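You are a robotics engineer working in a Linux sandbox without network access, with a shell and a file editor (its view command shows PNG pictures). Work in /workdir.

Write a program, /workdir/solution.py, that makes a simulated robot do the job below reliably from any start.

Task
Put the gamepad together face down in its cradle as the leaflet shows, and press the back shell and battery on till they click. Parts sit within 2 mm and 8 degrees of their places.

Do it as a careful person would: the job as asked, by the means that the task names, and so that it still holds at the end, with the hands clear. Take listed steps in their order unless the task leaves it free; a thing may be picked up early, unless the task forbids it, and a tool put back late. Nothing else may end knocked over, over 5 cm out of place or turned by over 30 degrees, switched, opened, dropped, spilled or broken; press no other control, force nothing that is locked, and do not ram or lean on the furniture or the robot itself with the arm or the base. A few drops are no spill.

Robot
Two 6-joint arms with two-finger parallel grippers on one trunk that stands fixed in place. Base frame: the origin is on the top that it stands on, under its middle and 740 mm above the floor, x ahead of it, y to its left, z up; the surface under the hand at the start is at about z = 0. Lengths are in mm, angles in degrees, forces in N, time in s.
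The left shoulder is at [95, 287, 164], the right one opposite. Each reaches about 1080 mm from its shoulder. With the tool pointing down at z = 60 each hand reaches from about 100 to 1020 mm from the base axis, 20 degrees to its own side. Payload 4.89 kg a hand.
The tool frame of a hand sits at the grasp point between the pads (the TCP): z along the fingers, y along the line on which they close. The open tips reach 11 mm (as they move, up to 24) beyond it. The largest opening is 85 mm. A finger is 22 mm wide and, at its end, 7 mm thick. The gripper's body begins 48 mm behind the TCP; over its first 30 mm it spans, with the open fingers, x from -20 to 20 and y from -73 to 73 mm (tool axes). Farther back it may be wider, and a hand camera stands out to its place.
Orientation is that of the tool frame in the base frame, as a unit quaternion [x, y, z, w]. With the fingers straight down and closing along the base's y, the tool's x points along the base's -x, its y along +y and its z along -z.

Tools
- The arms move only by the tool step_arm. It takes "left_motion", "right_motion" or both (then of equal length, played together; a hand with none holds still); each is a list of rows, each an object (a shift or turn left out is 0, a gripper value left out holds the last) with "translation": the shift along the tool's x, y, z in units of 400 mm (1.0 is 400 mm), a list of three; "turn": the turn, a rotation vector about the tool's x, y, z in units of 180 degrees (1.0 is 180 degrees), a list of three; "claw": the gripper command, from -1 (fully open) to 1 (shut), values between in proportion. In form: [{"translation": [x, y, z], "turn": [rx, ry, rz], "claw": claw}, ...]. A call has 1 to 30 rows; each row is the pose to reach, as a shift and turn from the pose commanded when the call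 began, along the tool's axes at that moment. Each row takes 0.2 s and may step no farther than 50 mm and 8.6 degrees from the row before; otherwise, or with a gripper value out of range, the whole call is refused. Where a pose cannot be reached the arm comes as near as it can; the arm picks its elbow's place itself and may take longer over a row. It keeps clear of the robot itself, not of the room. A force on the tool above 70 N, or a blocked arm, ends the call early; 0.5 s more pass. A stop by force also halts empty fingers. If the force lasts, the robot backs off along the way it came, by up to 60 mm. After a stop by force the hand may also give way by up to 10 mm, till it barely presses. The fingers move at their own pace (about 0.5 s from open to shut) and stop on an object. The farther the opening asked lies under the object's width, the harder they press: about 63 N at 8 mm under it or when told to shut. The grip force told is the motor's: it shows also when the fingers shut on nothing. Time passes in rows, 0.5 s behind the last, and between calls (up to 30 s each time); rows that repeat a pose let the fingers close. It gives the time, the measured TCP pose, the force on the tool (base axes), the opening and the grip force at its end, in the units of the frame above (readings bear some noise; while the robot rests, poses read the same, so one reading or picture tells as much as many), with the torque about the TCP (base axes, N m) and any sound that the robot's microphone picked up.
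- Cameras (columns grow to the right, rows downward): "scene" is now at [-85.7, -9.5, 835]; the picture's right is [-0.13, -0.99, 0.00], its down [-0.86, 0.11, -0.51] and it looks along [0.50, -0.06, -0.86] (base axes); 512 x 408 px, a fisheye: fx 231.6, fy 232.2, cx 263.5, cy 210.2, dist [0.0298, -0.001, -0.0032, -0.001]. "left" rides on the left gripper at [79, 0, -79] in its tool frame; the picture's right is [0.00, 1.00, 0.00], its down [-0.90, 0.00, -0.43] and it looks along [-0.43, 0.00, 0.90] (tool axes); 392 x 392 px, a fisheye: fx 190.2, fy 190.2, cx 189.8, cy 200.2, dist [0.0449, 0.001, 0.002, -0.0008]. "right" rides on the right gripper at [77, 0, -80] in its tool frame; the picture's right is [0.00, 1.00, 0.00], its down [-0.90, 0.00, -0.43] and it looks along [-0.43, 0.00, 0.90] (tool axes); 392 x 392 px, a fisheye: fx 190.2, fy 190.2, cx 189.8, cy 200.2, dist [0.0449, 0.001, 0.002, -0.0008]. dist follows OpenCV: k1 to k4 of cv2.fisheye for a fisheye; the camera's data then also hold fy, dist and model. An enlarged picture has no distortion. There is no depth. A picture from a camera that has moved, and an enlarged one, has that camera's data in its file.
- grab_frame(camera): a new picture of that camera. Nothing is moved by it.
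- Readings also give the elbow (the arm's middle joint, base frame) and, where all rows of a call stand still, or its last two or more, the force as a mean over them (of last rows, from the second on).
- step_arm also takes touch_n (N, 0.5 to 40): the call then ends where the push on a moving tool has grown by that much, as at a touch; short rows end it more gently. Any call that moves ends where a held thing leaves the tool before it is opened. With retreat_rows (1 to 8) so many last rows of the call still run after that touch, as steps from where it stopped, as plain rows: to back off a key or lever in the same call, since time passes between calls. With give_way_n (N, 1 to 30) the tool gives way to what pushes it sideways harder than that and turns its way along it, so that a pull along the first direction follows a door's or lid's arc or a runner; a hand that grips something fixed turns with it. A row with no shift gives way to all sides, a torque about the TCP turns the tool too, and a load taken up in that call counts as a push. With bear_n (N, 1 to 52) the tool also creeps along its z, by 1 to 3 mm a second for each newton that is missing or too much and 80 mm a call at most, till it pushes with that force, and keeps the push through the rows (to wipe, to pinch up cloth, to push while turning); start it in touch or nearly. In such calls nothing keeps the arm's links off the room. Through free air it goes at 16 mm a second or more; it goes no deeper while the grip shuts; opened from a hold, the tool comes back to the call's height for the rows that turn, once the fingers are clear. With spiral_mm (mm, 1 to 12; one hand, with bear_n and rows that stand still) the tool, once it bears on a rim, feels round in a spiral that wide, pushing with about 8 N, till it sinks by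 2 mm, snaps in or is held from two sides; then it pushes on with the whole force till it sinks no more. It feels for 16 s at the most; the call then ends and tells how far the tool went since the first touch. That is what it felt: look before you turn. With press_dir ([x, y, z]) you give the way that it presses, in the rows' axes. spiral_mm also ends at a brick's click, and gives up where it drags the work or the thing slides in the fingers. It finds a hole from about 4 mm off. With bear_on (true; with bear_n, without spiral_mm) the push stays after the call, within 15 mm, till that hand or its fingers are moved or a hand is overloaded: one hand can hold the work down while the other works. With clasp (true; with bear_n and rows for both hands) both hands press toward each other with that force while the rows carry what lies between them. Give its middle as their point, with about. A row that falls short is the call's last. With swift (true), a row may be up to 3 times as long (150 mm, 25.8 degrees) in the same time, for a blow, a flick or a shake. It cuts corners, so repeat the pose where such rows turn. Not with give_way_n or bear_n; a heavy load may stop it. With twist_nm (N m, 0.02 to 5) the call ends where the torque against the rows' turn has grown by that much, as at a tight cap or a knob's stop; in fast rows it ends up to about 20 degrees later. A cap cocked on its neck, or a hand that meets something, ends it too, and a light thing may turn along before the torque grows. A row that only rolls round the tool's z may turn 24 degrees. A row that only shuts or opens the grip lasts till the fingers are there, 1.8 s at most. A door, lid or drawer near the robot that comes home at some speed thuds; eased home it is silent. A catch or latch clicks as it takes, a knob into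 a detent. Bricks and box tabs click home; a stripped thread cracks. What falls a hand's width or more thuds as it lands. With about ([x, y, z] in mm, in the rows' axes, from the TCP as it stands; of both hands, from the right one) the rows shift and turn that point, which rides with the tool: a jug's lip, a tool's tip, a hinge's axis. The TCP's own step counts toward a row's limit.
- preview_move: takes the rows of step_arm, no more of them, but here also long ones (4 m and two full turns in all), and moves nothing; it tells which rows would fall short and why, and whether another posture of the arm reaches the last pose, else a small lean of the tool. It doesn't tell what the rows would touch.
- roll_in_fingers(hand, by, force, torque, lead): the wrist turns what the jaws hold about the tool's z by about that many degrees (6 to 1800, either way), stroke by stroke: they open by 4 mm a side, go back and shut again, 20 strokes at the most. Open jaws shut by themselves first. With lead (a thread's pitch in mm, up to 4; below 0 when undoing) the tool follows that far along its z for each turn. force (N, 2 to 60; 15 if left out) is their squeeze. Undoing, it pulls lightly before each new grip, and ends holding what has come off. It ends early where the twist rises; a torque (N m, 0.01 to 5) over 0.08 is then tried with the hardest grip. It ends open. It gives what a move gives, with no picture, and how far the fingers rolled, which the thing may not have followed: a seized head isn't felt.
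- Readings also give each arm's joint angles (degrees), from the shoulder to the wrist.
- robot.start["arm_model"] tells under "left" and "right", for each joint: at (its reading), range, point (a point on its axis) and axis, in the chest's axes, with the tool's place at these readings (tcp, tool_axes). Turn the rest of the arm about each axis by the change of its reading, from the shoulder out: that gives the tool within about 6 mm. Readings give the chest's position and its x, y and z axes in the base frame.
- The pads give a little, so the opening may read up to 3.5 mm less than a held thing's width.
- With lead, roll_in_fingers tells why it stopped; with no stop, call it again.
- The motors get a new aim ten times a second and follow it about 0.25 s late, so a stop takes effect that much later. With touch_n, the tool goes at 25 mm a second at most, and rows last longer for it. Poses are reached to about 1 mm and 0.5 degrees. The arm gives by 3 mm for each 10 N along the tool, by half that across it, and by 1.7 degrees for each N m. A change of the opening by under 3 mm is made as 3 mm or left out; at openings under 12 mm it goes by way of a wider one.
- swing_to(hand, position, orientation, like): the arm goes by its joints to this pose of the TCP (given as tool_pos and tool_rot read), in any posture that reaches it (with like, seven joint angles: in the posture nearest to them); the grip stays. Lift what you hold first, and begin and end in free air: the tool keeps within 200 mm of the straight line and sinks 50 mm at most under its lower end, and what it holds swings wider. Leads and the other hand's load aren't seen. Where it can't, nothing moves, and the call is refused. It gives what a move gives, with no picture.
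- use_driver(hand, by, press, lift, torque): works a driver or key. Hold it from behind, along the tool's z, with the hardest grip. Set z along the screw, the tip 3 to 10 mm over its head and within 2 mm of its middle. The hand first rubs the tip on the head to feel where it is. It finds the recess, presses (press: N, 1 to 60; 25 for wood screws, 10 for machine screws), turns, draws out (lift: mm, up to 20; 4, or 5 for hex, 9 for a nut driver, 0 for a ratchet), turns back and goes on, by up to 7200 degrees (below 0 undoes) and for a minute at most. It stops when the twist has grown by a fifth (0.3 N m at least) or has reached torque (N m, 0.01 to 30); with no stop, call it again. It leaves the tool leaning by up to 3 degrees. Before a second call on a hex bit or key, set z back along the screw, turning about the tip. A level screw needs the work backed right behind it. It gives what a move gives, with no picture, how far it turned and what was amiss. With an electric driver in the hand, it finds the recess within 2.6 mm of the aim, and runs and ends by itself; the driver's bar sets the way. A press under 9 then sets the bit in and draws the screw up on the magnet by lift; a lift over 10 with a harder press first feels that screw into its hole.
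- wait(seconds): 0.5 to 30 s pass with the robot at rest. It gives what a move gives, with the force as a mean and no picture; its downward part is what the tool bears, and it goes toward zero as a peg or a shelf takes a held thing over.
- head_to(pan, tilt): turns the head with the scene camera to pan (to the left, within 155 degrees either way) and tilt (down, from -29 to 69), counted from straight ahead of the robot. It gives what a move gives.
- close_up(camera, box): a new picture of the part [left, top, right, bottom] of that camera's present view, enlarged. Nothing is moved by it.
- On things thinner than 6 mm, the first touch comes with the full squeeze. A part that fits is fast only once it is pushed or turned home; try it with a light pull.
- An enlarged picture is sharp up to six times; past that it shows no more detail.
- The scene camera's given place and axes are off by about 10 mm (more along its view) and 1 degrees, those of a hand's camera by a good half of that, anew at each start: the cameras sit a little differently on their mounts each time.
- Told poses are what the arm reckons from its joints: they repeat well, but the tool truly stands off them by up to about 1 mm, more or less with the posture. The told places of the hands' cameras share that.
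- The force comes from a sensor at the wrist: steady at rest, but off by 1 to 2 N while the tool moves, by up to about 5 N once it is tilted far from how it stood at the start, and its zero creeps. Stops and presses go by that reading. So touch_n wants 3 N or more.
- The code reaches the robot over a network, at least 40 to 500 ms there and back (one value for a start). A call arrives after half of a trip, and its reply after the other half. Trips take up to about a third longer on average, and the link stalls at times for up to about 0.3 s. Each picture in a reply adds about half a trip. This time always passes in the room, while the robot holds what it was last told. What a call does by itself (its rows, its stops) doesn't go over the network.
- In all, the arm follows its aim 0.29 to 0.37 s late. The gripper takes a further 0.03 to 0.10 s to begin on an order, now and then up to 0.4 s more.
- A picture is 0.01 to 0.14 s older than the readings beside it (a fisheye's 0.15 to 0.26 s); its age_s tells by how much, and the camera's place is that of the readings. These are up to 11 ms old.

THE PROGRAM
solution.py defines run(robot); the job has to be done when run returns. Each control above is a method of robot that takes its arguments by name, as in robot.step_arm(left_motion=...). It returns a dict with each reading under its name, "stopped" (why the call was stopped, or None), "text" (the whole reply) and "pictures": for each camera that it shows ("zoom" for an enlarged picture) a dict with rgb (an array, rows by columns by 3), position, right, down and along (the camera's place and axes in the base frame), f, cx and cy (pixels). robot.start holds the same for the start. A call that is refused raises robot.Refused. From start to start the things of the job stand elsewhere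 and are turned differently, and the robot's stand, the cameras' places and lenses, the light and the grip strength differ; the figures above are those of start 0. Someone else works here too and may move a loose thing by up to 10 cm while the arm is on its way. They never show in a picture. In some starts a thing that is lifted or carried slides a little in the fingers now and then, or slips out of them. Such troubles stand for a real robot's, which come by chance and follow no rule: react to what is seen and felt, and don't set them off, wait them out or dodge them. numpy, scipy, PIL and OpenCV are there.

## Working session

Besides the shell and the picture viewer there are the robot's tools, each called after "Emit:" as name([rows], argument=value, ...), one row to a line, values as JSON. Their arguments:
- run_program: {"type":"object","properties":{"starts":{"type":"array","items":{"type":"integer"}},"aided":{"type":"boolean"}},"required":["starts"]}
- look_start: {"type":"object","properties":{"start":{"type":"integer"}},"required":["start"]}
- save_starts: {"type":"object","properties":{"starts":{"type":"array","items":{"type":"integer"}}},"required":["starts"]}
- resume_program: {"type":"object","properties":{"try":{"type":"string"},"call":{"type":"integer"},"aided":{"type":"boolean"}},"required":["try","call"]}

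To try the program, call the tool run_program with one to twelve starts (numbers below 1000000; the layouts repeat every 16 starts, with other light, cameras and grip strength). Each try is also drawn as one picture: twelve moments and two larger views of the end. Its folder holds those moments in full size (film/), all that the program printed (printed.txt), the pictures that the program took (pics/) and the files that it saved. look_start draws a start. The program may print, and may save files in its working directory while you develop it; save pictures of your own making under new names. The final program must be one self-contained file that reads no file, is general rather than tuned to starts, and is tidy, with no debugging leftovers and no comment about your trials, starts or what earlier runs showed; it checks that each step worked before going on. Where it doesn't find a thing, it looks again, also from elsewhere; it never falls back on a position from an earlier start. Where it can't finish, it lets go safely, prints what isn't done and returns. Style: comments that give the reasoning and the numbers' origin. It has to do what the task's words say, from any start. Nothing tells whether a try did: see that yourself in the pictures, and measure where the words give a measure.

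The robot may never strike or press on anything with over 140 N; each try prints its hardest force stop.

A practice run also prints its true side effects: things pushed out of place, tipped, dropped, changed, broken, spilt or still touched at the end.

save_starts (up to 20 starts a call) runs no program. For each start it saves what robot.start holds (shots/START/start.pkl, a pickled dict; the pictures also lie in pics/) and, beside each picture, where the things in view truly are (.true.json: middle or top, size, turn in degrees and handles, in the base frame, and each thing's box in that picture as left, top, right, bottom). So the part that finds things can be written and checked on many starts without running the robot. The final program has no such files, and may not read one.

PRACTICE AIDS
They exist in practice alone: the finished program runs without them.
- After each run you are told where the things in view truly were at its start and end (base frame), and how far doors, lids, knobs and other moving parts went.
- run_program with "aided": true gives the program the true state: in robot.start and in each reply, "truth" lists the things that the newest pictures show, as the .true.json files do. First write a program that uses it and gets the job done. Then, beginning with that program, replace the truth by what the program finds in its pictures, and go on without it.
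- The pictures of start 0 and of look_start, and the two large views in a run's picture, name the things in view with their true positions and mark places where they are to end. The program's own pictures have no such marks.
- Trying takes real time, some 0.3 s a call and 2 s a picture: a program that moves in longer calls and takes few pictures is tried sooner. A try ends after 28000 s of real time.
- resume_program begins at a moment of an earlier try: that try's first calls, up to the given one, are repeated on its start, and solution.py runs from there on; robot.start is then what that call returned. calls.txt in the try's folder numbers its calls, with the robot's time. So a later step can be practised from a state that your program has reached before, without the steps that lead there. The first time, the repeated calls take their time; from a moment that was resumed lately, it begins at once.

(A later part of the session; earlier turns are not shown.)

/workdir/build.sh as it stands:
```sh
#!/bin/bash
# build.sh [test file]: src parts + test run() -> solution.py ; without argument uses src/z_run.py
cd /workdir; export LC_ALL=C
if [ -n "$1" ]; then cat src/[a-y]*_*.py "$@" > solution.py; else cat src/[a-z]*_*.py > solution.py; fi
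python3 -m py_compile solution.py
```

```bash
cd /workdir && cat src/g_work.py
```

```text
# ---------------------------------------------------------------------------
# Taking parts and putting them in
# ---------------------------------------------------------------------------

CLEAR_Z = 58.0       # 7 mm over the back shell on the gamepad, and over the tub and the pole's foot
CARRY_Z = 100.0      # TCP height at which any held part is above that
LIGHT_N = 4.0        # a push under which a part still slides, a little over what the wrist's sensor can tell
RIM_TILT = 150.0     # degrees times a part's radius: the turn that moves its rim by 2.6 mm
# Shifts and turns at which a part is tried in its hole, with a new look before each round.
# The tightest holes leave 0.3 mm a side, which is 1.5 degrees at the cross key's arms.
SEARCHES = [[(0, 0, 0), (0.6, 0, 0), (-0.6, 0, 0), (0, 0.6, 0), (0, -0.6, 0)],
            [(0, 0, 0), (0, 0, 1.5), (0, 0, -1.5), (0.6, 0.6, 0), (-0.6, -0.6, 0), (-0.6, 0.6, 0), (0.6, -0.6, 0)],
            [(x, y, 0) for x, y in circle(0, 0, 1.3)[::4]]]


class Held:
    """A part between the fingers, with its pose in the tool's frame."""

    def __init__(self, kind, T, width):
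        self.kind, self.T, self.width = kind, T, width


class Fitter:
    """Takes the parts with the right arm and puts them in."""

    def __init__(self, rig):
        self.rig, self.arm = rig, rig.right
        self.bench = Bench(rig)
        self.held = None
        self.start_afresh()

    def start_afresh(self, last_seen=None):
        """Forgets what has been tried on the last part."""
        self.last_seen, self.left_at = last_seen, None    # the part's middle, and its pose when it was let go
        self.shunned = []                                 # the tool's poses in grips that failed
        self.misses, self.drags = 0, 0

    def ground(self, kind, point):
        """What the fingers have to stay above round this point, while they hold a part of this kind."""
        return Terrain(point, self.bench.things()).widened(0, kind.berth)

    # Taking

    def choose(self, kind, sighting, goal, rough=False):
        """The best transfer that the arm can do, the route to its start and the pose at its end; else None."""
        arm, refused = self.arm, []
        terrain = Terrain(sighting.T[:3, 3], self.bench.things())
        keep('choose', self, kind, sighting, goal.poses, arm.pose, arm.joints)
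        for transfer in transfers(kind, sighting, terrain, goal, arm.pose, rough):
            take = transfer.take
            # A grip within one step of the search from one that failed would fail as well.
            if any(turn_between(take, T) < 14 and distance(take, T) < 25 for T in refused + self.shunned):
                continue
            put = next((T for T in transfer.puts[:12] if arm.can_stand(T)), None)
            if put is None:
                continue
            route = arm.can_stand(take) and arm.plan(take @ pose(-STANDOFF * Z), [take, shifted(take, 40 * Z)],
                                                     transfer.grasp.width + PICK_GAPE, HOVER_Z)
            if route:
                note('chose', rough, 'cost %.1f w %d lean %.0f/%.0f yaw %.0f/%.0f refused %d' % (transfer.cost, transfer.grasp.width, leans(take[None])[0], leans(put[None])[0], yaw_of(take), yaw_of(put), len(refused)), apply(inv(take) @ sighting.T, kind.solid.middle).round(1))
                return transfer, route, put
            refused.append(take)
            if len(refused) > 60:
                break
        return None

    def look_again(self, kind, sighting):
        """The part's pose as the hand sees it just before it goes in.

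        The arm's own error changes with its posture, and someone may have moved the part meanwhile.
        """
        T, bench = sighting.T, self.bench
        pictures, others = [self.arm.zoom(apply(T, kind.solid.corners), 10)], bench.kit()
        ways = doubt(1.5, 2.0)
        # One picture does not tell a part's height, but the ground under it does.
        if bench.hovering(kind, T) is not None:
            if tilt_of(T) < 1:
                ways = doubt(3.0, (0, 0, 4.0 * (kind is not CROSS)))
            ways[2] = 0
        rough = search_pose(pictures, kind.solid, [T], grid_of(5, 0.7), 1.0, others, kind.colours)[0]
        fit = max((judged(pictures, kind, refit(pictures, kind.solid, start, ways, others)) for start in (rough.T, T)),
                  key=lambda fit: fit.score)
        note('again', (fit.T[:3, 3] - sighting.T[:3, 3]).round(2), 'turn %.1f tilt %.1f support %.2f share %.2f in %.2f' % (turn_between(fit.T, T), tilt_of(fit.T), fit.support, fit.share, fit.inside))
        keep('again', bench, pictures, kind, sighting.T, fit.T)
        # Glare may wash the colour out of a single picture.
        if fit.share < (0.6 * GOOD_SHARE if fit.inside > 0.25 else GOOD_SHARE):
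            raise Failed('the %s is no longer where it was seen' % kind.name)
        return fit.T

    def take(self, kind, sighting, transfer, route):
        """Goes to the part, looks once more, comes down round it by touch, grips it and lifts it."""
        arm, width = self.arm, transfer.grasp.width
        # A grip that fails is not tried again at this place.
        self.shunned.append(transfer.take)
        self.misses += 1
        arm.go(route, width + PICK_GAPE)
        arm.anchor()
        T = self.look_again(kind, sighting)
        take = T @ inv(sighting.T) @ transfer.take
        above = take @ pose(Z * (apply(inv(take) @ T, kind.solid.corners)[:, 2].min() - tip_depth(width) - 3))
        if kind is PAD and transfer.room < 0.8:
            # A pad that lies flat offers so little that the tips have to graze the ground: each miss takes them deeper.
            take = shifted(take, -Z * 0.5 * min(self.misses - 1, 2))
        rows = straight(arm.aim, above, 4) + straight(above, take, 1.5)
        arm.play(rows + rows[-1:] * 2, touch_n=TOUCH_N + 1)
        # The arm itself may stay a millimetre short.
        off = (inv(take) @ arm.pose)[:3, 3]
        note('down', off.round(2), '%.2f' % turn_between(take, arm.pose), arm.force, self.rig.reading['stopped'])
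        if off[2] < -1.2:
            raise Failed('the fingers met something beside the %s' % kind.name)
        # In a rough grip the part turns narrower as it is squeezed, so the fingers follow it.
        for further in (0, 3, 6, 9) if transfer.grasp.rough else (0,):
            arm.play([arm.aim] * 2, max(width - kind.squeeze - further, 0))
            if arm.read('grip_force') > 8:
                break
        # The fingers bring the part to their middle.
        seen = inv(arm.pose) @ T
        self.held = Held(kind, shifted(seen, Y * (inv(transfer.grasp.T) - seen)[1, 3]), width)
        note('closed', arm.opening, arm.read('grip_force'), arm.force)
        self.check_hold()
        self.shunned.pop()
        self.misses = 0
        clear = shifted(arm.aim, 12 * Z)
        arm.follow(straight(arm.aim, clear, 4) + straight(clear, shifted(clear, 28 * Z), 14))
        self.check_hold()

    def holding(self):
        # Fingers that have reached their opening with nothing between them read next to no force.
        return self.arm.read('grip_force') > 1.2 and 2 < self.arm.opening < self.held.width + 2

    def check_hold(self):
        if not self.holding():
            note('hold', self.arm.opening, self.arm.read('grip_force'))
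            raise Failed('the %s is not held as meant' % self.held.kind.name)

    def carry(self, end):
        """Carries the part low, so that it does not fall far if it slips."""
        held = self.held
        points = np.vstack([apply(held.T, held.kind.solid.corners), hand_skin(held.width, held.width)])
        hanging = max(-(points @ T[2, :3]).min() for T in (self.arm.pose, end))
        self.arm.travel(end, height=min(CLEAR_Z + hanging, CARRY_Z))
        self.check_hold()
        self.arm.anchor()

    # Putting in

    def see_held(self, pictures, height_known=False):
        """Measures how the part sits in the fingers, and gives its pose.

        One camera hardly tells a shift along the fingers from one toward itself, so the first is
        taken to be as at the grip, unless the picture shows that the part has slid.
        """
        held, tool = self.held, self.arm.pose
        expected = tool @ held.T
        fit = refit(pictures, held.kind.solid, expected, doubt((1.0, 0.5, 0.2), (1.0, 2.0, 1.0), tool[:3, :3]))
        middle = held.kind.solid.middle
        astray = fit.support < FAIR_SUPPORT or np.linalg.norm(apply(fit.T, middle) - apply(expected, middle)) > 1.0
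        if astray and not height_known:
            # Between the pads it can only slide along them and turn about their line of closing.
            guesses = [tool @ turned(held.T, apply(held.T, middle), pitch * Y) for pitch in range(-24, 25, 6)]
            slides = np.array([[x, 0, z] for x in (-2, 0, 2) for z in range(-2, 9)]) @ tool[:3, :3].T
            ways = doubt((1.0, 0.5, 3.0), (1.0, 6.0, 1.0), tool[:3, :3])
            found = search_pose(pictures, held.kind.solid, guesses, slides, 1.0)
            starts = [expected] + [rough.T for rough in found[:2]]
            fit = max((refit(pictures, held.kind.solid, T, ways) for T in starts), key=lambda fit: fit.support)
        note('held', (tool[:3, :3].T @ (apply(fit.T, middle) - apply(expected, middle))).round(2), (tool[:3, :3].T @ rotvec(fit.T[:3, :3] @ expected[:3, :3].T)).round(1), 'support %.2f share %.2f' % (fit.support, fit.share))
        if fit.support < CHANCE_SUPPORT:
            raise Failed('the %s does not show between the fingers' % held.kind.name)
        held.T = inv(tool) @ fit.T
        return fit.T

    def see_arms(self):
        """Measures how the held cross key is turned: on the table its arms lay in the shadow of its disc."""
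        arm, solid = self.arm, CROSS.solid
        picture = arm.zoom(apply(arm.pose @ self.held.T, solid.corners), 6)
        keep('arms', self, picture, arm.pose)
        T, turns = self.see_held([picture]), np.arange(-45, 45, 0.5)
        scores = np.zeros(len(turns))
        for k, tried in enumerate(T @ flat(0, 0, 0, turn) for turn in turns):
            edges = Edges(picture, solid, tried, keep=solid.points[:, 2] < 7.5)
            if len(edges) >= 3:
                edges.match(tried, 0.5)
                # Edges that lie beside the arms count against this turn.
                scores[k] = edges.weights @ (np.exp(-(edges.misses(tried) / 0.35) ** 2) - 0.3)
        turn = turns[np.argmax(scores + np.roll(scores, 1) + np.roll(scores, -1))]
        note('arms', turn, [(float(turns[k]), round(float(scores[k]), 1)) for k in np.argsort(-scores)[:8]])
        self.held.T = self.held.T @ flat(0, 0, 0, turn)

    def see_gamepad(self, pictures, hiding=()):
        """Measures where the gamepad is for the arm in its present posture.

        The cradle stands fast and always shows, so it tells the arm's error here. The shell that
        lies on top then only adds its play in the cradle, which is half a millimetre.
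        """
        bench, hiding = self.bench, list(hiding)
        cradle = refit(pictures, CRADLE, bench.cradle, doubt(0.7, 0.25), bench.gamepad() + hiding)
        if cradle.support < CHANCE_SUPPORT:
            raise Failed('the cradle does not show')
        bench.shell = cradle.T @ bench.nest
        fit = cradle  #D
        for solid, T in [(solid, T) for solid, T in bench.gamepad() if solid in (FACE.solid, BACK.solid)][-1:]:
            others = [thing for thing in bench.gamepad() if thing[0] is not solid] + hiding + [(CRADLE, cradle.T)]
            play = doubt((0.4, 0.4, 0.2), (0.05, 0.05, 0.3))
            fit = fit_pose(pictures, solid, T, play, (1.0, 0.7, 0.5, 0.4), others, likely=True)
            if fit.support > 0.3:
                bench.shell = fit.T @ inv(T) @ bench.shell
                nest = inv(cradle.T) @ bench.shell
                bench.nest = flat(*np.clip(nest[:2, 3], -0.8, 0.8), bench.nest[2, 3], heading(nest[:3, 0]))
        note('gamepad', (cradle.T[:3, 3] - bench.cradle[:3, 3]).round(2), (inv(cradle.T) @ bench.shell)[:3, 3].round(2), '%.2f' % heading(bench.nest[:3, 0]), 'support %.2f %.2f' % (cradle.support, fit.support))

    def see_both(self, seat, height_known=False):
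        """Pictures of the held part over its seat; gives the tool's pose that seats it."""
        arm, kind = self.arm, self.held.kind
        corners = np.vstack([apply(T, kind.solid.corners) for T in (arm.pose @ self.held.T, self.bench.shell @ seat)])
        pictures = [arm.zoom(apply(self.bench.shell, FACE.solid.corners), 12), arm.zoom(corners, 8)]
        keep('both', self, pictures, seat, arm.pose)
        part = self.see_held(pictures[1:], height_known)
        self.see_gamepad(pictures, [(kind.solid, part)])
        return kind.nearest(self.bench.shell @ seat, part) @ inv(self.held.T)

    def lower(self, seated, start, end, touch=TOUCH_N):
        """Goes to start (mm over the seat) and feels its way down to end. Gives the height that it reached."""
        arm, solid = self.arm, self.held.kind.solid
        begin, foot = shifted(seated, Z * start), apply(self.held.T, solid.middle * [1, 1, 0])
        if arm.aim[2, 3] > begin[2, 3] + 3:
            arm.play(straight(arm.aim, shifted(begin, Z * (arm.aim[2, 3] - begin[2, 3]))))
        # The lean may lift the part's rim by 0.6 mm.
        arm.poise(begin, foot, min(2.0, 35 / solid.radius))
        note('begin', (apply(arm.pose, foot) - apply(begin, foot)).round(2), rotvec(arm.pose[:3, :3] @ begin[:3, :3].T).round(2), arm.force)
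        rest = arm.force  #D
        finish = shifted(arm.aim, Z * (seated[2, 3] + end - arm.aim[2, 3]))
        arm.play(straight(arm.aim, finish, CREEP_MM) + [finish] * 2, touch_n=touch)
        note('lower to %.1f:' % end, (apply(arm.pose, foot) - apply(seated, foot)).round(2), (arm.force - rest).round(1), (self.rig.reading['stopped'] or 'None')[:60])
        self.check_hold()
        return arm.pose[2, 3] - seated[2, 3]

    def feel_in(self, seated, search):
        """Lowers the part toward its seat; where it meets a rim, it lifts and tries at the next shift and turn.

        Gives how far over its seat the part is when its hole guides it; else None.
        """
        arm, kind = self.arm, self.held.kind
        lift = self.release_height(seated)
        guided = max(lift + 1.0, min(kind.drop, kind.entry - 2))
        start, touch = max(kind.entry, lift) + 2.5, TOUCH_N
        for x, y, turn in search:
            tried = nudged(seated, apply(seated @ self.held.T, kind.solid.middle), np.r_[x, y, 0, 0, 0, turn])
            # Where the fingers have room, the part is put right down on its seat.
            height = self.lower(tried, start, lift if lift > 0.3 else -1.0, touch)
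            if height <= guided:
                return height - lift
            # A little more force lets the slope at a hole's mouth take the part in.
            start, touch = height + 2, TOUCH_N + 2
            arm.move(shifted(arm.aim, 2 * Z))
        return None
< truncated lines 258-310 >
....corners), 12), arm.zoom(corners, 12)]
        keep('seat', self, pictures, kind, seat)
        if kind not in (FACE, BACK):
            self.see_gamepad(pictures, [(solid, bench.shell @ seat)])
        return self.off_seat(pictures[1:], kind, seat)

    def off_seat(self, pictures, kind, seat):
        """The part's pose in its seat's frame, or None if it does not show there."""
        bench, solid = self.bench, kind.solid
        place = bench.shell @ seat
        others = [(other, T) for other, T in bench.gamepad() if other is not solid] + [(CRADLE, bench.cradle)]
        # In its seat a part is held sideways, so what the picture shows as a shift is mostly height.
        ways = doubt((0.3, 0.3, 2.0), 2.0)
        fit = refit(pictures, solid, place, ways, others)
        # One that has stuck on the way stands 2 to 10 mm higher, maybe with one side up.
        tilts = [np.zeros(3)] + [bearing(azimuth, 90) * RIM_TILT / solid.radius for azimuth in range(0, 360, 60)]
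        guesses = [turned(shifted(place, 5 * Z), apply(place, solid.middle), tilt) for tilt in tilts]
        rough = search_pose(pictures, solid, guesses, grid_of(1, 1, range(-3, 6)), 1.0, others)
        raised = max((refit(pictures, solid, guess.T, 2 * ways, others) for guess in rough[:2]),
                     key=lambda fit: fit.support)
        if raised.support > fit.support + 0.05:
            fit = raised
        off = inv(place) @ fit.T
        note('CHECK', kind.name, off[:3, 3].round(2), rotvec(off[:3, :3]).round(1), 'support %.2f share %.2f' % (fit.support, fit.share), 'raised %.2f' % raised.support)
        return off if fit.support > FAIR_SUPPORT else None

    def set_tips_on(self, point, leeway):
        """Touches the point with the shut fingers, turned so that they keep off what stands beside it."""
        present = yaw_of(self.arm.pose)
        terrain = Terrain(point, self.bench.things()).widened(1.0)
        yaws = sorted(range(-180, 180, 15), key=lambda yaw: abs(wrap(yaw - present)) / 100 - min(
            terrain.gaps(pose(point + tip_depth(0) * Z, tool_rotation(yaw))[None], hand_skin(0, 0))[0], 0) * 5)
        self.arm.touch_down(point, yaws, leeway)

    @staticmethod
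    def sits(kind, off):
        """Whether a part that is so far off its seat is in it.

        The job allows 2 mm and 8 degrees, of which some is left for the error of looking.
        A part cannot lie under its seat, so that side only tells a wrong fit.
        """
        shift = apply(off, kind.solid.middle) - kind.solid.middle
        # The cross key's turn does not show, but it only gets down to its seat when turned right.
        turn = tilt_of(off) if kind is CROSS else turn_between(kind.nearest(off, np.eye(4)), np.eye(4))
        return (np.linalg.norm(shift[:2]) < 1.4 and -2.5 < shift[2] < 1.3 + kind.proud
                and turn < min(6.0, RIM_TILT / kind.solid.radius))

    def settle(self, kind, seat):
        """Tells whether the part just let go sits in its seat, after up to two light pushes where it has stuck."""
        for attempt in range(3):
            off = self.see_in_seat(kind, seat)
            if off is None:
                return False
            if self.sits(kind, off):
                return True
            if attempt < 2:
                rise = max(apply(off, kind.top)[2] - kind.top[2], 0)
                self.set_tips_on(apply(self.bench.shell @ seat, kind.top) + Z * rise / 2, rise / 2 + 3)
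                self.arm.play([self.arm.aim] * 4, bear_n=LIGHT_N + 2)
                note('nudge', self.arm.force)
                self.arm.lift_off()
        return False

    def strays(self, steps):
        """Those of these parts that lie open to view, and from neither of two sides are seen in their seats."""
        arm, bench = self.arm, self.bench
        terrain = Terrain(bench.shell[:3, 3], bench.gamepad())
        tops = [apply(bench.shell @ seat, kind.top) for kind, seat in steps]
        doubted = [step for step, top in zip(steps, tops) if step[0] is not FACE and terrain.at(top) < top[2] + 1]
        middle, corners, looks = apply(bench.shell, FACE.solid.middle), FACE.solid.corners, 0
        for side in (180, 0, 270, 90):
            if doubted and looks < 2 and arm.look_from(middle, middle + 215 * bearing(side, 22)):
                halves = [arm.zoom(apply(bench.shell, corners[corners[:, 1] * sign > -20]), 5) for sign in (1, -1)]
                keep('strays', self, halves, doubted)
                self.see_gamepad(halves)
                offs = [self.off_seat([halves[int(seat[1, 3] < 0)]], kind, seat) for kind, seat in doubted]
                doubted = [step for step, off in zip(doubted, offs) if off is None or not self.sits(step[0], off)]
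                looks += 1
                note('STRAYS', [kind.name for kind, _ in doubted])
        return doubted if looks else []

    def click_home(self, kind, seat):
        """Presses the part on with the shut finger tips, harder and harder till it is heard to snap in."""
        arm, snaps = self.arm, self.rig.snaps
        self.set_tips_on(apply(self.bench.shell @ seat, kind.top) + Z * kind.proud / 2, kind.proud / 2 + 3)
        # Stirred within its play under a light push, it slips off any edge on which it would jam.
        stir = [shifted(arm.aim, 1.5 * bearing(azimuth, 90)) for azimuth in range(0, 361, 30)]
        arm.play([arm.aim] * 2 + stir + [arm.aim] * 4, bear_n=LIGHT_N)
        # Push fits take with up to 45 N, and 52 N is the most that the arm can bear on with.
        for push in (13, 26, 39, 52):
            if self.rig.snaps == snaps:
                arm.play([arm.aim] * 4, bear_n=push)
                note('press', float(push), arm.pose[:3, 3] - apply(self.bench.shell @ seat, kind.top) - tip_depth(0) * Z, arm.force)
        arm.lift_off()

    # Parts that lie on their side, and mishaps

    def open_ground(self, kind, attitudes):
        """Goals on free places of the kit board, for the part in one of these attitudes, at best the first."""
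        bench = self.bench
        # A pad that is to topple may fall a little farther, which lets the hand lean more.
        drop = 11.0 if kind is PAD and 30 < tilt_of(attitudes[0]) < 90 else 3.5 + kind.berth
        for spot in bench.free_spots(kind):
            poses, costs = [], []
            for R, yaw in itertools.product(attitudes, range(0, 360, 30)):
                poses.append(lying_at(kind.solid, rot(Z, yaw) @ R, spot, spot[2]))
                # A part on its side is next taken from where its top points, so that had best be toward the arm.
                away = (rot(Z, yaw) @ R @ Z) @ unit((spot - self.arm.chain.base) * [1, 1, 0])
                costs.append(0.15 * abs(tilt_of(R) - tilt_of(attitudes[0])) + 2 * away * (tilt_of(R) > 30))
            terrain = self.ground(kind, spot).raised(bench.loose_things())
            on_something = terrain.widened(3.0).gaps(np.array(poses), kind.solid.points) < -4
            yield Goal(poses, terrain, drop, costs + 20 * on_something)

    def rearrange(self, kind, sighting):
        """Brings a part that cannot go straight in one step nearer to that.

        It is set down in the open: upright if one grip allows it, else on its side, else as it lies.
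        Where its proper faces are out of reach, any grip has to do; where there is none, it is dragged out.
        """
        stages = [(rolled(0, 10), False), ([sighting.T[:3, :3]], False)]
        if kind.small and kind is not PAD:
            stages.append(([sighting.T[:3, :3]], True))
        if tilt_of(sighting.T) > 105:
            # A pad cannot rest on its side: turned past upright, it topples onto its back.
            stages.insert(1, (rolled(60, 65, 70, 75, 80) if kind is PAD else rolled(80, 90, 70, 100, 110), False))
        for attitudes, rough in stages:
            for goal in self.open_ground(kind, attitudes):
                choice = self.choose(kind, sighting, goal, rough)
                if choice:
                    transfer, route, put = choice
                    self.take(kind, sighting, transfer, route)
                    self.set_down(put)
                    return
        self.drag(kind, sighting)

    def drag(self, kind, sighting):
        """Moves the part under the shut finger tips, whose rubber holds it better than the table does."""
        arm, middle = self.arm, apply(sighting.T, kind.solid.middle)
        move = roomier(kind, sighting, Terrain(middle, self.bench.things()))
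        self.drags += 1
        if move is None or self.drags > 2:
            # Any stir may leave it lying better; steps of the golden angle never go the same way twice.
            move = np.r_[10 * bearing(heading(OPEN_PLACE - middle) + 137 * (self.drags - 1), 90), 0, 0, 0]
        heights = apply(sighting.T, kind.solid.corners)[:, 2]
        # A part that is no higher than the board is touched on its outer side.
        aside = unit(move[:3]) * 4 * (heights.max() < self.bench.cradle[2, 3] + 1.5)
        self.set_tips_on(np.r_[middle[:2], heights.max()] + aside, 4 + np.ptp(heights) / 2)
        note('drag', move)
        arm.play([arm.aim] * 2 + dragged(arm.aim, middle, move), bear_n=LIGHT_N, touch_n=3 * LIGHT_N)
        arm.lift_off()
        self.last_seen = middle + move[:3]

    def set_down(self, put):
        """Lowers the held part onto the kit board, till it touches or the hand nearly does, and lets go."""
        arm, kind = self.arm, self.held.kind
        self.carry(shifted(put, 25 * Z))
        # The part is sought to 3 mm under where it should touch, except a pad, which has to touch nothing.
        lowest = min(apply(arm.aim @ self.held.T, kind.solid.corners)[:, 2].min() + 3 - 3 * kind.berth,
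                     apply(arm.aim, hand_skin(self.held.width, self.held.width))[:, 2].min() - 0.5 - kind.berth)
        self.lower(shifted(arm.aim, Z * (self.bench.cradle[2, 3] - lowest)), 9.0, 0.0)
        arm.move(shifted(arm.aim, 0.7 * Z))
        self.let_go(PICK_GAPE, -25 * arm.pose[:3, 2] + 15 * Z)

    def free_hand(self):
        """After a mishap: lifts the hand clear, and sets down whatever it still holds."""
        arm, held = self.arm, self.held
        if held:
            self.last_seen = apply(arm.pose @ held.T, held.kind.solid.middle)
            if not self.holding():
                arm.play([arm.aim] * 2, max(held.width, arm.opening) + RELEASE_GAPE)
                self.held = None
                ground = Terrain(self.last_seen, self.bench.things()).at(self.last_seen)
                self.last_seen[2] = ground + held.kind.solid.middle[2]
        arm.play(straight(arm.aim, lifted(arm.aim, CARRY_Z), 10))
        if self.held:
            for goal in self.open_ground(held.kind, rolled(0)):
                for _, put in goal.options(Grasp(inv(held.T), held.width)):
                    if arm.can_stand(put) and arm.plan(shifted(put, 25 * Z), [put], height=CARRY_Z):
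                        return self.set_down(put)
            raise Failed('there is no place to set the %s down' % held.kind.name)

    def completed(self, kind, T):
        """A lying part's pose, with what the pictures do not show of it."""
        left_at = self.left_at
        if kind is KEY:
            # It looks the same upside down. On its side, its top points as it was let go,
            # or else away from the kit board, off which it has toppled.
            top = self.bench.outward(apply(T, kind.solid.middle)) if left_at is None else left_at[:3, 2]
            return max((T, overturned(T, kind.solid.high[2])), key=lambda U: U[:3, 2] @ (Z + top))
        if kind is CROSS and left_at is not None and distance(left_at, T) < 4 and tilt_of(T) < 10:
            # Its arms are hidden under its disc, but they were seen while it was held.
            return pose(T[:3, 3], levelled(left_at)[:3, :3])
        return T

    def bring(self, kind, seat):
        """Finds a part of this kind and does what it needs next.

        Tells whether it is then seen to be in. For a part that clips on, only its snap tells that.
        """
        bench = self.bench
        if self.misses == 3:
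            # What three grips in a row have missed may only look like the part, so other spots come first.
            bench.passed_over.setdefault(kind, []).append(self.last_seen)
            self.last_seen, self.misses = None, 0
        sighting = bench.find(kind, self.last_seen)
        sighting.T = self.completed(kind, sighting.T)
        self.last_seen = apply(sighting.T, kind.solid.middle)
        place = bench.shell @ seat
        if not self.sits(kind, inv(place) @ sighting.T):
            goal = Goal([place @ S for S in kind.symmetries], self.ground(kind, place[:3, 3]), kind.drop)
            choice = tilt_of(sighting.T) < 40 and self.choose(kind, sighting, goal)
            if not choice:
                self.rearrange(kind, sighting)
                return False
            transfer, route, put = choice
            self.take(kind, sighting, transfer, route)
            self.put_in(seat, put)
            if not self.settle(kind, seat):
                return False
        if kind.proud:
            self.click_home(kind, seat)
        return not kind.proud

    def fit(self, kind, seat, last_seen=None):
        """Brings a part of this kind into its seat (in the face shell's frame), trying again after mishaps."""
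        self.start_afresh(last_seen)
        note('=====', kind.name, 't', self.rig.reading['t'])
        snaps, done = self.rig.snaps, False
        # A part that lies badly takes up to five rounds; the others are for mishaps.
        for _ in range(20):
            try:
                done = self.bring(kind, seat)
            except Lost:
                raise
            except MISHAPS as trouble:
                print('%s: %s' % (kind.name, trouble))
                note('TROUBLE', trouble if isinstance(trouble, Failed) else _tb.format_exc())
                self.free_hand()
            if done or kind.proud and self.rig.snaps > snaps:
                self.bench.fitted.append((kind.solid, seat))
                return
        raise Failed('the %s could not be put in' % kind.name)

    def refit_strays(self, steps):
        """Before these parts are covered, sees to it that none has been knocked out of its seat."""
        bench = self.bench
        for kind, seat in self.strays(steps):
            print('%s: it is no longer seen in its seat' % kind.name)
            bench.fitted = [(solid, T) for solid, T in bench.fitted if T is not seat]
            self.fit(kind, seat, apply(bench.shell @ seat, kind.solid.middle))

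    def let_go_safely(self):
        """Sets down what the hand holds: on a free place, else right where it is."""
        try:
            self.free_hand()
        except Failed:
            if self.held:
                arm = self.arm
                arm.play(straight(arm.aim, shifted(arm.aim, -Z * (arm.aim[2, 3] - 15)), 4), touch_n=TOUCH_N)
                self.let_go(PICK_GAPE, 50 * Z)
```

```bash
cd /workdir && sed -n 256,312p src/g_work.py; python3 - <<'E'
import cv2,numpy as np
d='runs/057_start160000/pics/'
ns=['330_zoom','581_zoom','582_zoom','791_zoom','792_zoom','822_zoom','823_zoom','862_zoom','863_zoom','913_zoom','914_zoom','950_zoom']
ims=[]
for n in ns:
    im=cv2.imread(d+n+'.png'); im=cv2.resize(im,(392,392)); cv2.putText(im,n,(5,15),0,.5,(0,255,255),1); ims.append(im)
cv2.imwrite('v/a.png',np.vstack([np.hstack(ims[i:i+4]) for i in (0,4,8)]))
E
```

```text
            arm.move(shifted(arm.aim, 2 * Z))
        return None

    def release_height(self, seated):
        """How far over its seat the part has to be let go for the fingers to have room."""
        terrain = self.ground(self.held.kind, seated[:3, 3])
        for margin in (0.5, 0.0):
            lift = lifts(terrain.widened(margin), seated[None], self.held.width)[0]
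            if lift < self.held.kind.drop + 1 - 2 * margin:
                return lift
        raise Failed('as the %s sits in the fingers, they have no room at its seat' % self.held.kind.name)

    def put_in(self, seat, put):
        """Carries the held part over its seat, feels it in and lets go."""
        arm, kind = self.arm, self.held.kind
        # From this height the camera sees the seat under the part.
        hover = max(24.0, kind.entry + 20) + (0 if kind.small else 10)
        if kind is CROSS:
            self.see_arms()
        seated = kind.nearest(self.bench.shell @ seat, put @ self.held.T) @ inv(self.held.T)
        self.carry(shifted(seated, max(hover, self.release_height(seated)) * Z))
        taken = self.held.T
        seated = self.see_both(seat)
        # Making up for more would lean the hand into the room that the grip was chosen for.
        if turn_between(taken, self.held.T) > 14:
            raise Failed('the %s has slid too far in the fingers' % kind.name)
        for search in SEARCHES:
            spare = self.feel_in(seated, search)
            if spare is not None:
                if spare < -0.6:
                    arm.move(shifted(arm.aim, -spare * Z))
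                self.let_go(RELEASE_GAPE, 30 * Z)
                return
            arm.move(shifted(seated, hover * Z), step=8)
            arm.anchor()
            seated = self.see_both(seat, True)
        raise Failed('the %s does not go in' % kind.name)

    def let_go(self, gape, away):
        """Opens the fingers so much wider than the part and draws them off, slowly at first."""
        arm = self.arm
        arm.play([arm.aim] * 2, self.held.width + gape)
        self.left_at = arm.pose @ self.held.T
        self.last_seen = apply(self.left_at, self.held.kind.solid.middle)
        self.held = None
        clear = shifted(arm.aim, away * 0.4)
        arm.follow(straight(arm.aim, clear, 4) + straight(clear, shifted(arm.aim, away), 10))

    # Checking and pressing home

    def see_in_seat(self, kind, seat):
        """Looks at the part that was just put in, and tells how it is off its seat."""
        arm, bench, solid = self.arm, self.bench, kind.solid
        corners = apply(bench.shell @ seat, solid.corners)
        pictures = [arm.zoom(apply(bench.shell, FACE.solid.corners), 12), arm.zoom(corners, 12)]
        keep('seat', self, pictures, kind, seat)
        if kind not in (FACE, BACK):
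```

View /workdir/v/a.png

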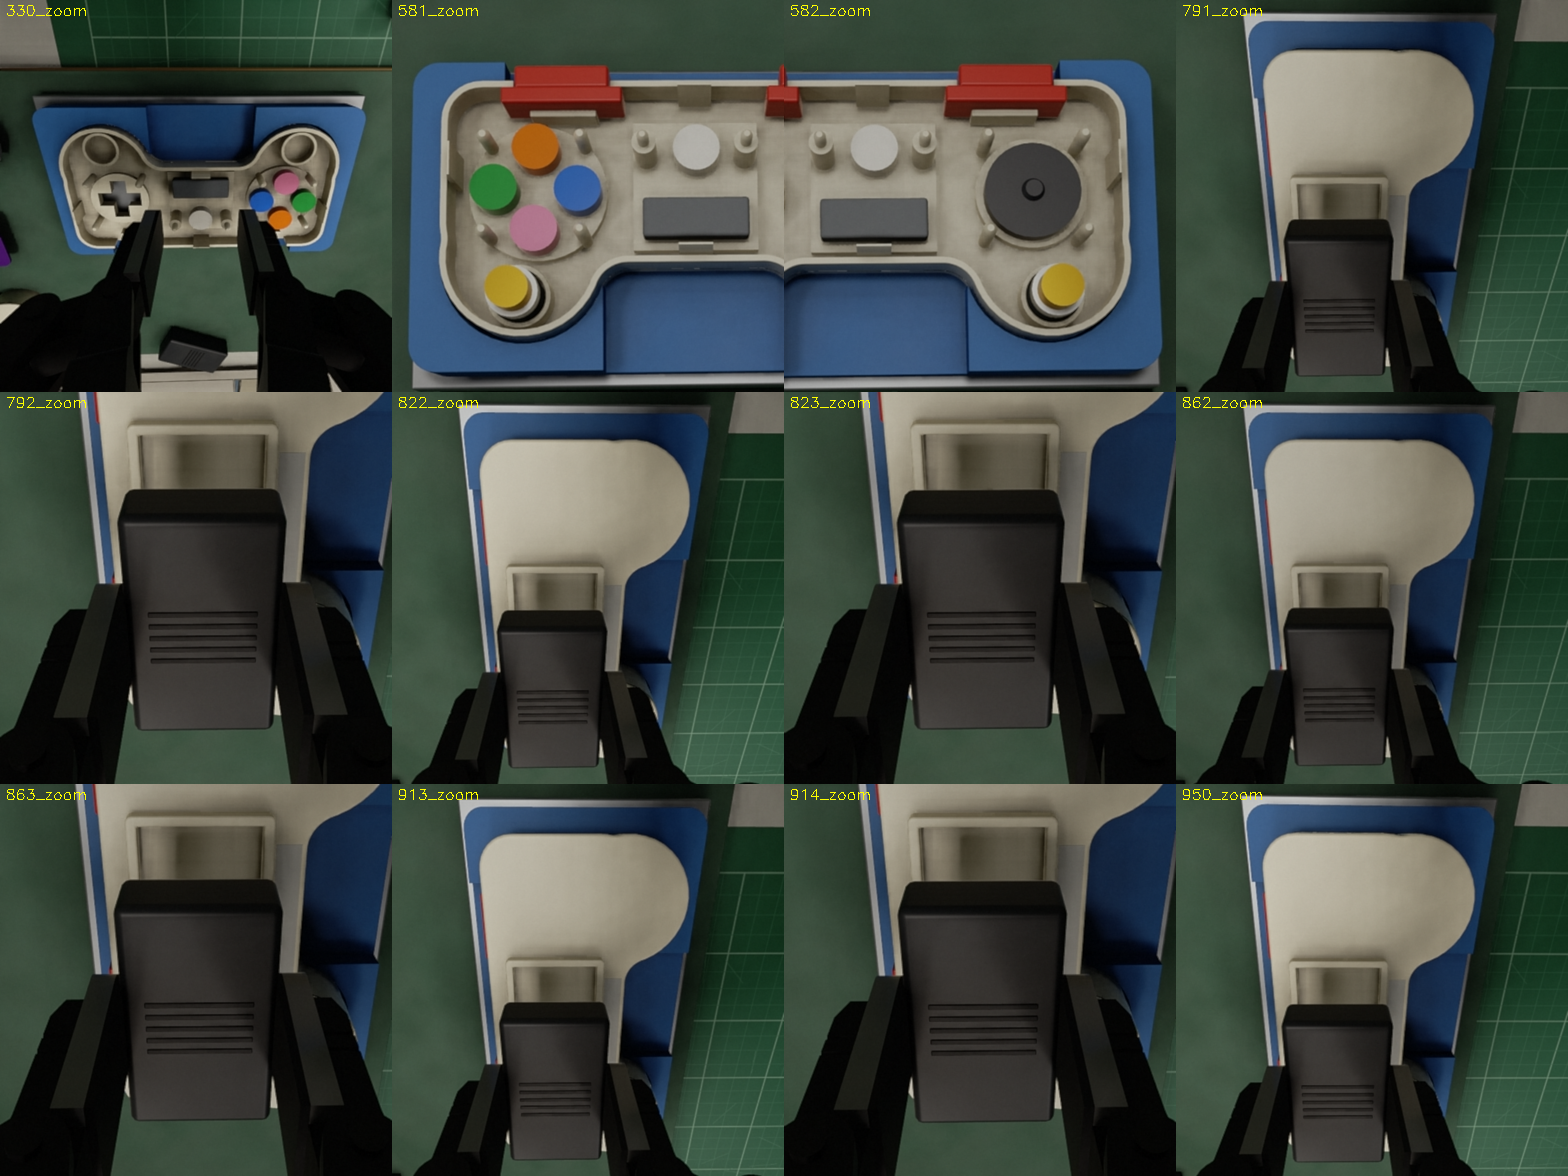

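```bash
cd /workdir && ./build.sh && cat brief.sh && grep -n "BATTERY" src/*.py
```

```text
#!/bin/bash
# brief.sh RUN START FROM TO
sed -n "/===== $3/,/===== $4/p" runs/0$1_start$2/log.txt | grep -v "share\b.*sunk\|begin\|gamepad \|again\| down \|closed\| held " | sed 's/^\[ *[0-9]*\] //; s/support/s/; s/inside/i/; s/ score / /; s/examine [a-z]* [a-z]* /ex /; s/stopped in row.*/TOUCH/; s/refused/r/' | cut -c1-120
src/b_parts.py:242:BATTERY = Kind('battery', battery(), GREYS, 2, (0, 90),
src/z_run.py:17:         (CIRCUIT, flat(8, 0, 15)), (BACK, flat(0, 0, 10.2)), (BATTERY, flat(12, 0, 24.4))]
```

Emit:
run_program(starts=[160000])

```text
start 160000: the program ran to its end; ended at 1539 s after 854 calls; force stops 0; side effects: none; picture: runs/058_start160000/film.png
truly, at the start (base frame, mm): gamepad face shell middle [390.0, 195.0, 26.0], turned -90.0 degrees; cross key middle [113.0, -76.0, 6.0], turned -121.0 degrees; orange gamepad button middle [143.0, 59.0, 6.0], turned -53.0 degrees; green gamepad button middle [108.0, 172.0, 6.0], turned -124.0 degrees; blue gamepad button middle [137.0, 135.0, 6.0], turned 45.0 degrees; menu key strip middle [275.0, 256.0, 16.0], turned 61.0 degrees; shoulder key middle [216.0, 168.0, 15.0], turned 82.0 degrees; shoulder key middle [350.0, 310.0, 6.0], turned -176.0 degrees; small vibration motor middle [258.0, 160.0, 19.0], turned 19.0 degrees; small vibration motor middle [159.0, 98.0, 9.0], turned -62.0 degrees; rubber contact pad middle [228.0, -145.0, 21.0], turned -90.0 degrees; rubber contact pad middle [228.0, -210.0, 21.0], turned -90.0 degrees; gamepad circuit board middle [300.0, -210.0, 23.0], turned -90.0 degrees; gamepad back shell middle [395.0, -210.0, 19.0], turned -90.0 degrees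; clip-on battery middle [431.0, -19.0, 17.0], turned -115.0 degrees; gamepad leaflet middle [587.0, -78.0, 133.0], turned -89.0 degrees
truly, at the end (base frame, mm): gamepad face shell middle [256.0, -10.0, 33.0], turned -90.0 degrees; cross key middle [262.0, -58.0, 26.0], turned 180.0 degrees; orange gamepad button middle [274.0, 38.0, 26.0], turned 64.0 degrees; green gamepad button middle [262.0, 51.0, 26.0], turned 70.0 degrees; blue gamepad button middle [262.0, 26.0, 26.0], turned -168.0 degrees; menu key strip middle [253.0, -10.0, 27.0], turned -90.0 degrees; shoulder key middle [293.0, 30.0, 30.0], turned -90.0 degrees; shoulder key middle [293.0, -50.0, 30.0], turned -90.0 degrees; small vibration motor middle [230.0, 43.0, 34.0], turned 93.0 degrees; small vibration motor middle [229.0, -63.0, 34.0], turned -61.0 degrees; rubber contact pad middle [262.0, -58.0, 35.0], turned 90.0 degrees; rubber contact pad middle [262.0, 38.0, 35.0], turned -90.0 degrees; gamepad circuit board middle [263.0, -10.0, 41.0], turned -90.0 degrees; gamepad back shell middle [256.0, -10.0, 42.0], turned -90.0 degrees; clip-on battery middle [268.0, -10.0, 55.0], turned 90.0 degrees; gamepad kit board middle [320.0, -10.0, 10.0], turned -90.0 degrees
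menu strip: the menu strip has slid too far in the fingers
contact pad: stopped in row 4 (right hand): the held thing left the tool; the commanded pose is now the measured one
The gamepad is put together; the back shell and the battery have clicked.
```

```bash
cd /workdir; sed -n '/===== battery/,$p' runs/058_start160000/log.txt | cut -c1-170; sed -n 236,250p src/b_parts.py; cat src/z_run.py
```

```text
[2154] ===== battery t 1431.8
[2188] examine battery [431. -19.  17.] -> [431.66, -19.37, 9.62] y155.3 t0.0 support 0.36 inside 0.92 score 0.72
[2188]   share 0.67 sunk 0.00
[2202] chose False cost 1.5 w 32 lean 0/0 yaw -115/90 refused 0 [-0.   0.  22.9]
[2205] again [-0.09  0.26  0.  ] turn 0.0 tilt 0.0 support 0.49 share 0.82 in 0.95
[2209] down [ 0.29  0.12 -0.17] 0.13 [0.  0.2 0.3] None
[2212] closed 32.0 31.5 [ 0.1 -0.4  0.7]
[2226] held [-0.09  0.39 -0.13] [-0.2 -0.5  0.1] support 0.69 share 0.78
[2227] gamepad [ 0.41  0.7  -0.35] [ 0.07 -0.31 13.02] -0.16 support 0.59 0.62
[2233] begin [ 0.16 -0.08  0.07] [0.06 1.14 0.1 ] [ 0.7 -0.8  0.1]
[2240] lower to -1.0: [-0.04 -0.07  4.17] [-0.4  0.6  0.9] stopped in row 8 (right hand): the force on the tool changed
[2248] begin [-0.02  0.09 -0.3 ] [ 0.37 -0.97  0.11] [ 0.2  0.3 -0.1]
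[2256] lower to -1.0: [-0.37 -0.15  4.06] [ 0.3 -0.2  0.6] stopped in row 7 (right hand): the force on the tool changed
[2263] begin [-0.25  0.1  -0.4 ] [-0.35 -0.73  0.11] [-0.3 -0.6  0.7]
[2270] lower to -1.0: [-0.45  0.1   4.96] [ 0.2 -0.5  0.7] stopped in row 5 (right hand): the force on the tool changed
[2277] begin [-0.01  0.05 -0.5 ] [-0.27  0.33  0.11] [ 0.1 -0.1  0.4]
[2289] lower to -1.0: [0.19 0.25 1.76] [-0.2 -0.6  0.7] stopped in row 12 (right hand): the force on the tool change
[2297] gamepad [ 0.3   0.9  -0.44] [ 0.1  -0.28 13.05] -0.15 support 0.60 0.53
[2297] CHECK battery [0.36 0.26 1.54] [1.8 0.  0.1] support 0.69 share 0.84 raised 0.70
[2355] HEARD  snap
[2355] press 13.0 [0.61 0.51 0.6 ] [-0.7 -1.5  8.3]
[2368] END 1539.2
               depths=(2.5, 3.5, 4.5), entry=5.0, drop=2.5, top=(6, 0, 1.6), stand=10.0)
# The shells are taken by the waist, where the cradle leaves room for the fingers.
FACE = Kind('face shell', face_shell(), [PALE], 1, (0,), [Pinch(56, (-3, 3), (0, 10), flat(11, 0, 0, 90), (0,))],
            depths=(5.5, 7), entry=6.0, drop=1.0, squeeze=5.0, top=(0, 0, 5.4), stand=6.0)
BACK = Kind('back shell', back_shell(), [PALE], 1, (0,), [Pinch(56, (-3, 3), (0, 14), flat(11, 0, 0, 90), (0,))],
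            depths=(7, 10), entry=6.0, drop=4.0, squeeze=5.0, top=(12, 0, 14), proud=2.0)
BATTERY = Kind('battery', battery(), GREYS, 2, (0, 90),
               [Pinch(32, (-5, 5), (1, 13), ACROSS, (0, -7, 7)), Pinch(56, (-5, 5), (1, 13), offsets=(0,), cost=2.0)],
               depths=(5, 7), entry=4.5, drop=2.5, squeeze=5.0, proud=2.0)


# ---------------------------------------------------------------------------
# The job
# ---------------------------------------------------------------------------

# The leaflet's steps in their order, each part with its seat in the face shell's frame: the seats are
# the shell's holes, rings, slots and pins. The outer button goes first, as it has the least room.
STEPS = [(FACE, flat(0, 0, 0)),
         (BUTTONS['green'], flat(6, 60.5, -2.6)), (BUTTONS['white'], flat(18, 0, -2.6)),
         (BUTTONS['orange'], flat(18.5, 48, -2.6)), (BUTTONS['blue'], flat(6, 35.5, -2.6)),
         (BUTTONS['pink'], flat(-6.5, 48, -2.6)),
         (STRIP, flat(-3, 0, -2.5)), (CROSS, flat(6, -48, -2.6)),
         (MOTOR, flat(-26.3, 52.8, 2.5)), (MOTOR, flat(-26.3, -52.8, 2.5)),
         (KEY, flat(37, 39.75, 2.5)), (KEY, flat(37, -39.75, 2.5)),
         (PAD, flat(6, 48, 10.4)), (PAD, flat(6, -48, 10.4)),
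         (CIRCUIT, flat(8, 0, 15)), (BACK, flat(0, 0, 10.2)), (BATTERY, flat(12, 0, 24.4))]


def run(robot):
    """Does the job; where it cannot, it lets go safely and tells what is left."""
    np.set_printoptions(suppress=True, precision=2); note('start')  #D
    rig, fitter, done = Rig(robot), None, 0
    try:
        # The right arm does all the work, so the left one goes out of its way.
        rig.left.park()
        fitter = Fitter(rig)
        for kind, seat in STEPS:
            # Each of these covers parts that are in, and so is the last chance to put them right.
            if kind in (PAD, CIRCUIT, BACK) and kind is not STEPS[done - 1][0]:
                fitter.refit_strays(STEPS[:done])
            fitter.fit(kind, seat)
            done += 1
        print('The gamepad is put together; the back shell and the battery have clicked.')
    except MISHAPS as trouble:
        note('FAILED', _tb.format_exc())
        print('Stopped: %s. Not done: %s.' % (trouble, ', '.join(kind.name for kind, _ in STEPS[done:])))
    try:
        if fitter:
            fitter.let_go_safely()
        rig.right.withdraw()
    except MISHAPS as trouble:
        print('The hand could not withdraw: %s.' % trouble)
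    note('END', rig.reading['t'])
```

```bash
cd /workdir && for d in runs/05[23]_*; do echo "$d $(sed -n '/===== battery/,$p' $d/log.txt | grep 'lower to' | sed 's/.*lower to//; s/stopped in row.*/T/' | cut -c1-40 | tr '\n' '|' | cut -c1-260)"; done
```

```text
runs/052_start1007  -1.0: [0.18 0.54 2.14] [-0.3 -0.2  1.7]|
runs/052_start1008  -1.0: [0.24 0.08 4.85] [-0.5 -0.3  0.8]| -1.0: [-0.59 -0.4   4.65] [-0.4  0.   1| -1.0: [-0.27 -0.05  4.45] [0.1 0.2 0.9]| -1.0: [0.14 0.28 1.85] [0.5 0.  1.4] T|
runs/052_start20003  -1.0: [-0.11 -0.28  3.97] [0.4 0.6 0.6]| -1.0: [0.14 0.07 4.77] [0.1 0.  1.2] T| -1.0: [ 0.19 -0.01  4.37] [0.2 0.2 1.3]| -1.0: [-0.04 -0.02  1.96] [0.3 0.3 1.7]|
runs/052_start2001  -1.0: [-0.29  0.08  4.18] [-0.2  0.1  0| -1.0: [ 0.24 -0.1   4.91] [-0.1  0.1  0| -1.0: [ 0.14 -0.13  4.49] [-0.3  0.3  1| -1.0: [0.39 0.32 1.88] [0.1 0.  1.1] T|
runs/052_start300004  -1.0: [-0.03 -0.06  2.01] [0.3 0.8 1.5]|
runs/052_start30006  -1.0: [0.04 0.21 1.96] [-0.5  0.6  0.3]|
runs/052_start4005 
runs/052_start50008  -1.0: [-0.01  0.71  1.64] [-0.3  0.   1|
runs/052_start600010  -1.0: [-0.17 -0.09  4.35] [0.  0.3 1.2]| -1.0: [0.38 0.15 4.65] [ 0.5 -0.1  1.1]| -1.0: [-0.4   0.3   4.75] [ 0.1 -0.2  1| -1.0: [0.01 0.15 1.85] [-0.1 -0.2  2.3]|
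runs/052_start7003  -1.0: [ 0.15 -0.34  1.93] [ 0.  -0.1  0|
runs/052_start80013  -1.0: [-0.11  0.26  3.61] [-1.  -0.1  1| -1.0: [0.1  0.03 4.43] [-0.8  0.3  0.3]| -1.0: [0.18 0.25 3.61] [0.1 0.4 1.4] T| -1.0: [0.29 0.33 1.53] [0.1 0.7 2. ] T|
runs/052_start900014  -1.0: [-0.14 -0.07  4.07] [-0.1  0.1  1| -1.0: [-0.   -0.11  4.88] [0.  0.5 1.1]| -1.0: [0.18 0.43 4.57] [-0.1 -0.1  1.3]| -1.0: [ 0.35 -0.05  2.08] [-0.2  0.   1|
runs/053_start100005  -1.0: [ 0.04 -0.09  4.01] [ 0.5 -0.4  0| -1.0: [-0.24 -0.07  4.11] [-0.5  0.4  0| -1.0: [-0.04 -0.19  4.31] [-0.2 -0.1  0| -1.0: [0.26 0.1  1.7 ] [0.  0.2 1.3] T|
runs/053_start12011  -1.0: [0.03 0.32 1.96] [ 0.2 -0.1  1.5]|
runs/053_start210002  -1.0: [0.42 0.17 2.07] [-0.1 -0.6  1.2]|
runs/053_start320007  -1.0: [0.21 0.06 1.77] [0.5 0.1 1.4] T|
runs/053_start3215  -1.0: [0.17 0.03 2.22] [-0.4  0.1  0.8]|
runs/053_start430009  -1.0: [0.06 0.32 2.08] [0.  0.5 1.7] T|
runs/053_start446  -1.0: [0.1  0.27 1.91] [0.6 0.1 1.2] T|
runs/053_start540012  -1.0: [0.05 0.21 3.94] [-0.1  0.1  1.6]| -1.0: [-0.33  0.    3.63] [ 0.1 -0.4  0| -1.0: [-0.08  0.09  4.06] [0.3 0.  1.1]| -1.0: [0.42 0.09 1.66] [-0.2 -0.3  1.2]|
runs/053_start650001  -1.0: [0.33 0.3  2.29] [0.  0.1 0.8] T|
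runs/053_start760006  -1.0: [0.12 0.04 4.15] [0.1 0.4 0.8] T| -1.0: [-0.21  0.55  1.95] [-0.4  0.3  2|
runs/053_start870000  -1.0: [-0.06  0.04  4.14] [ 0.7 -0.3  0| -1.0: [-0.29  0.04  4.23] [-0.4  0.3  1| -1.0: [-0.16 -0.11  3.83] [1. 0. 1.] T| -1.0: [0.2  0.26 1.94] [ 0.2 -0.4  1.1]|
runs/053_start980004  -1.0: [-0.11  0.22  2.12] [ 0.3 -0.1  0|
```

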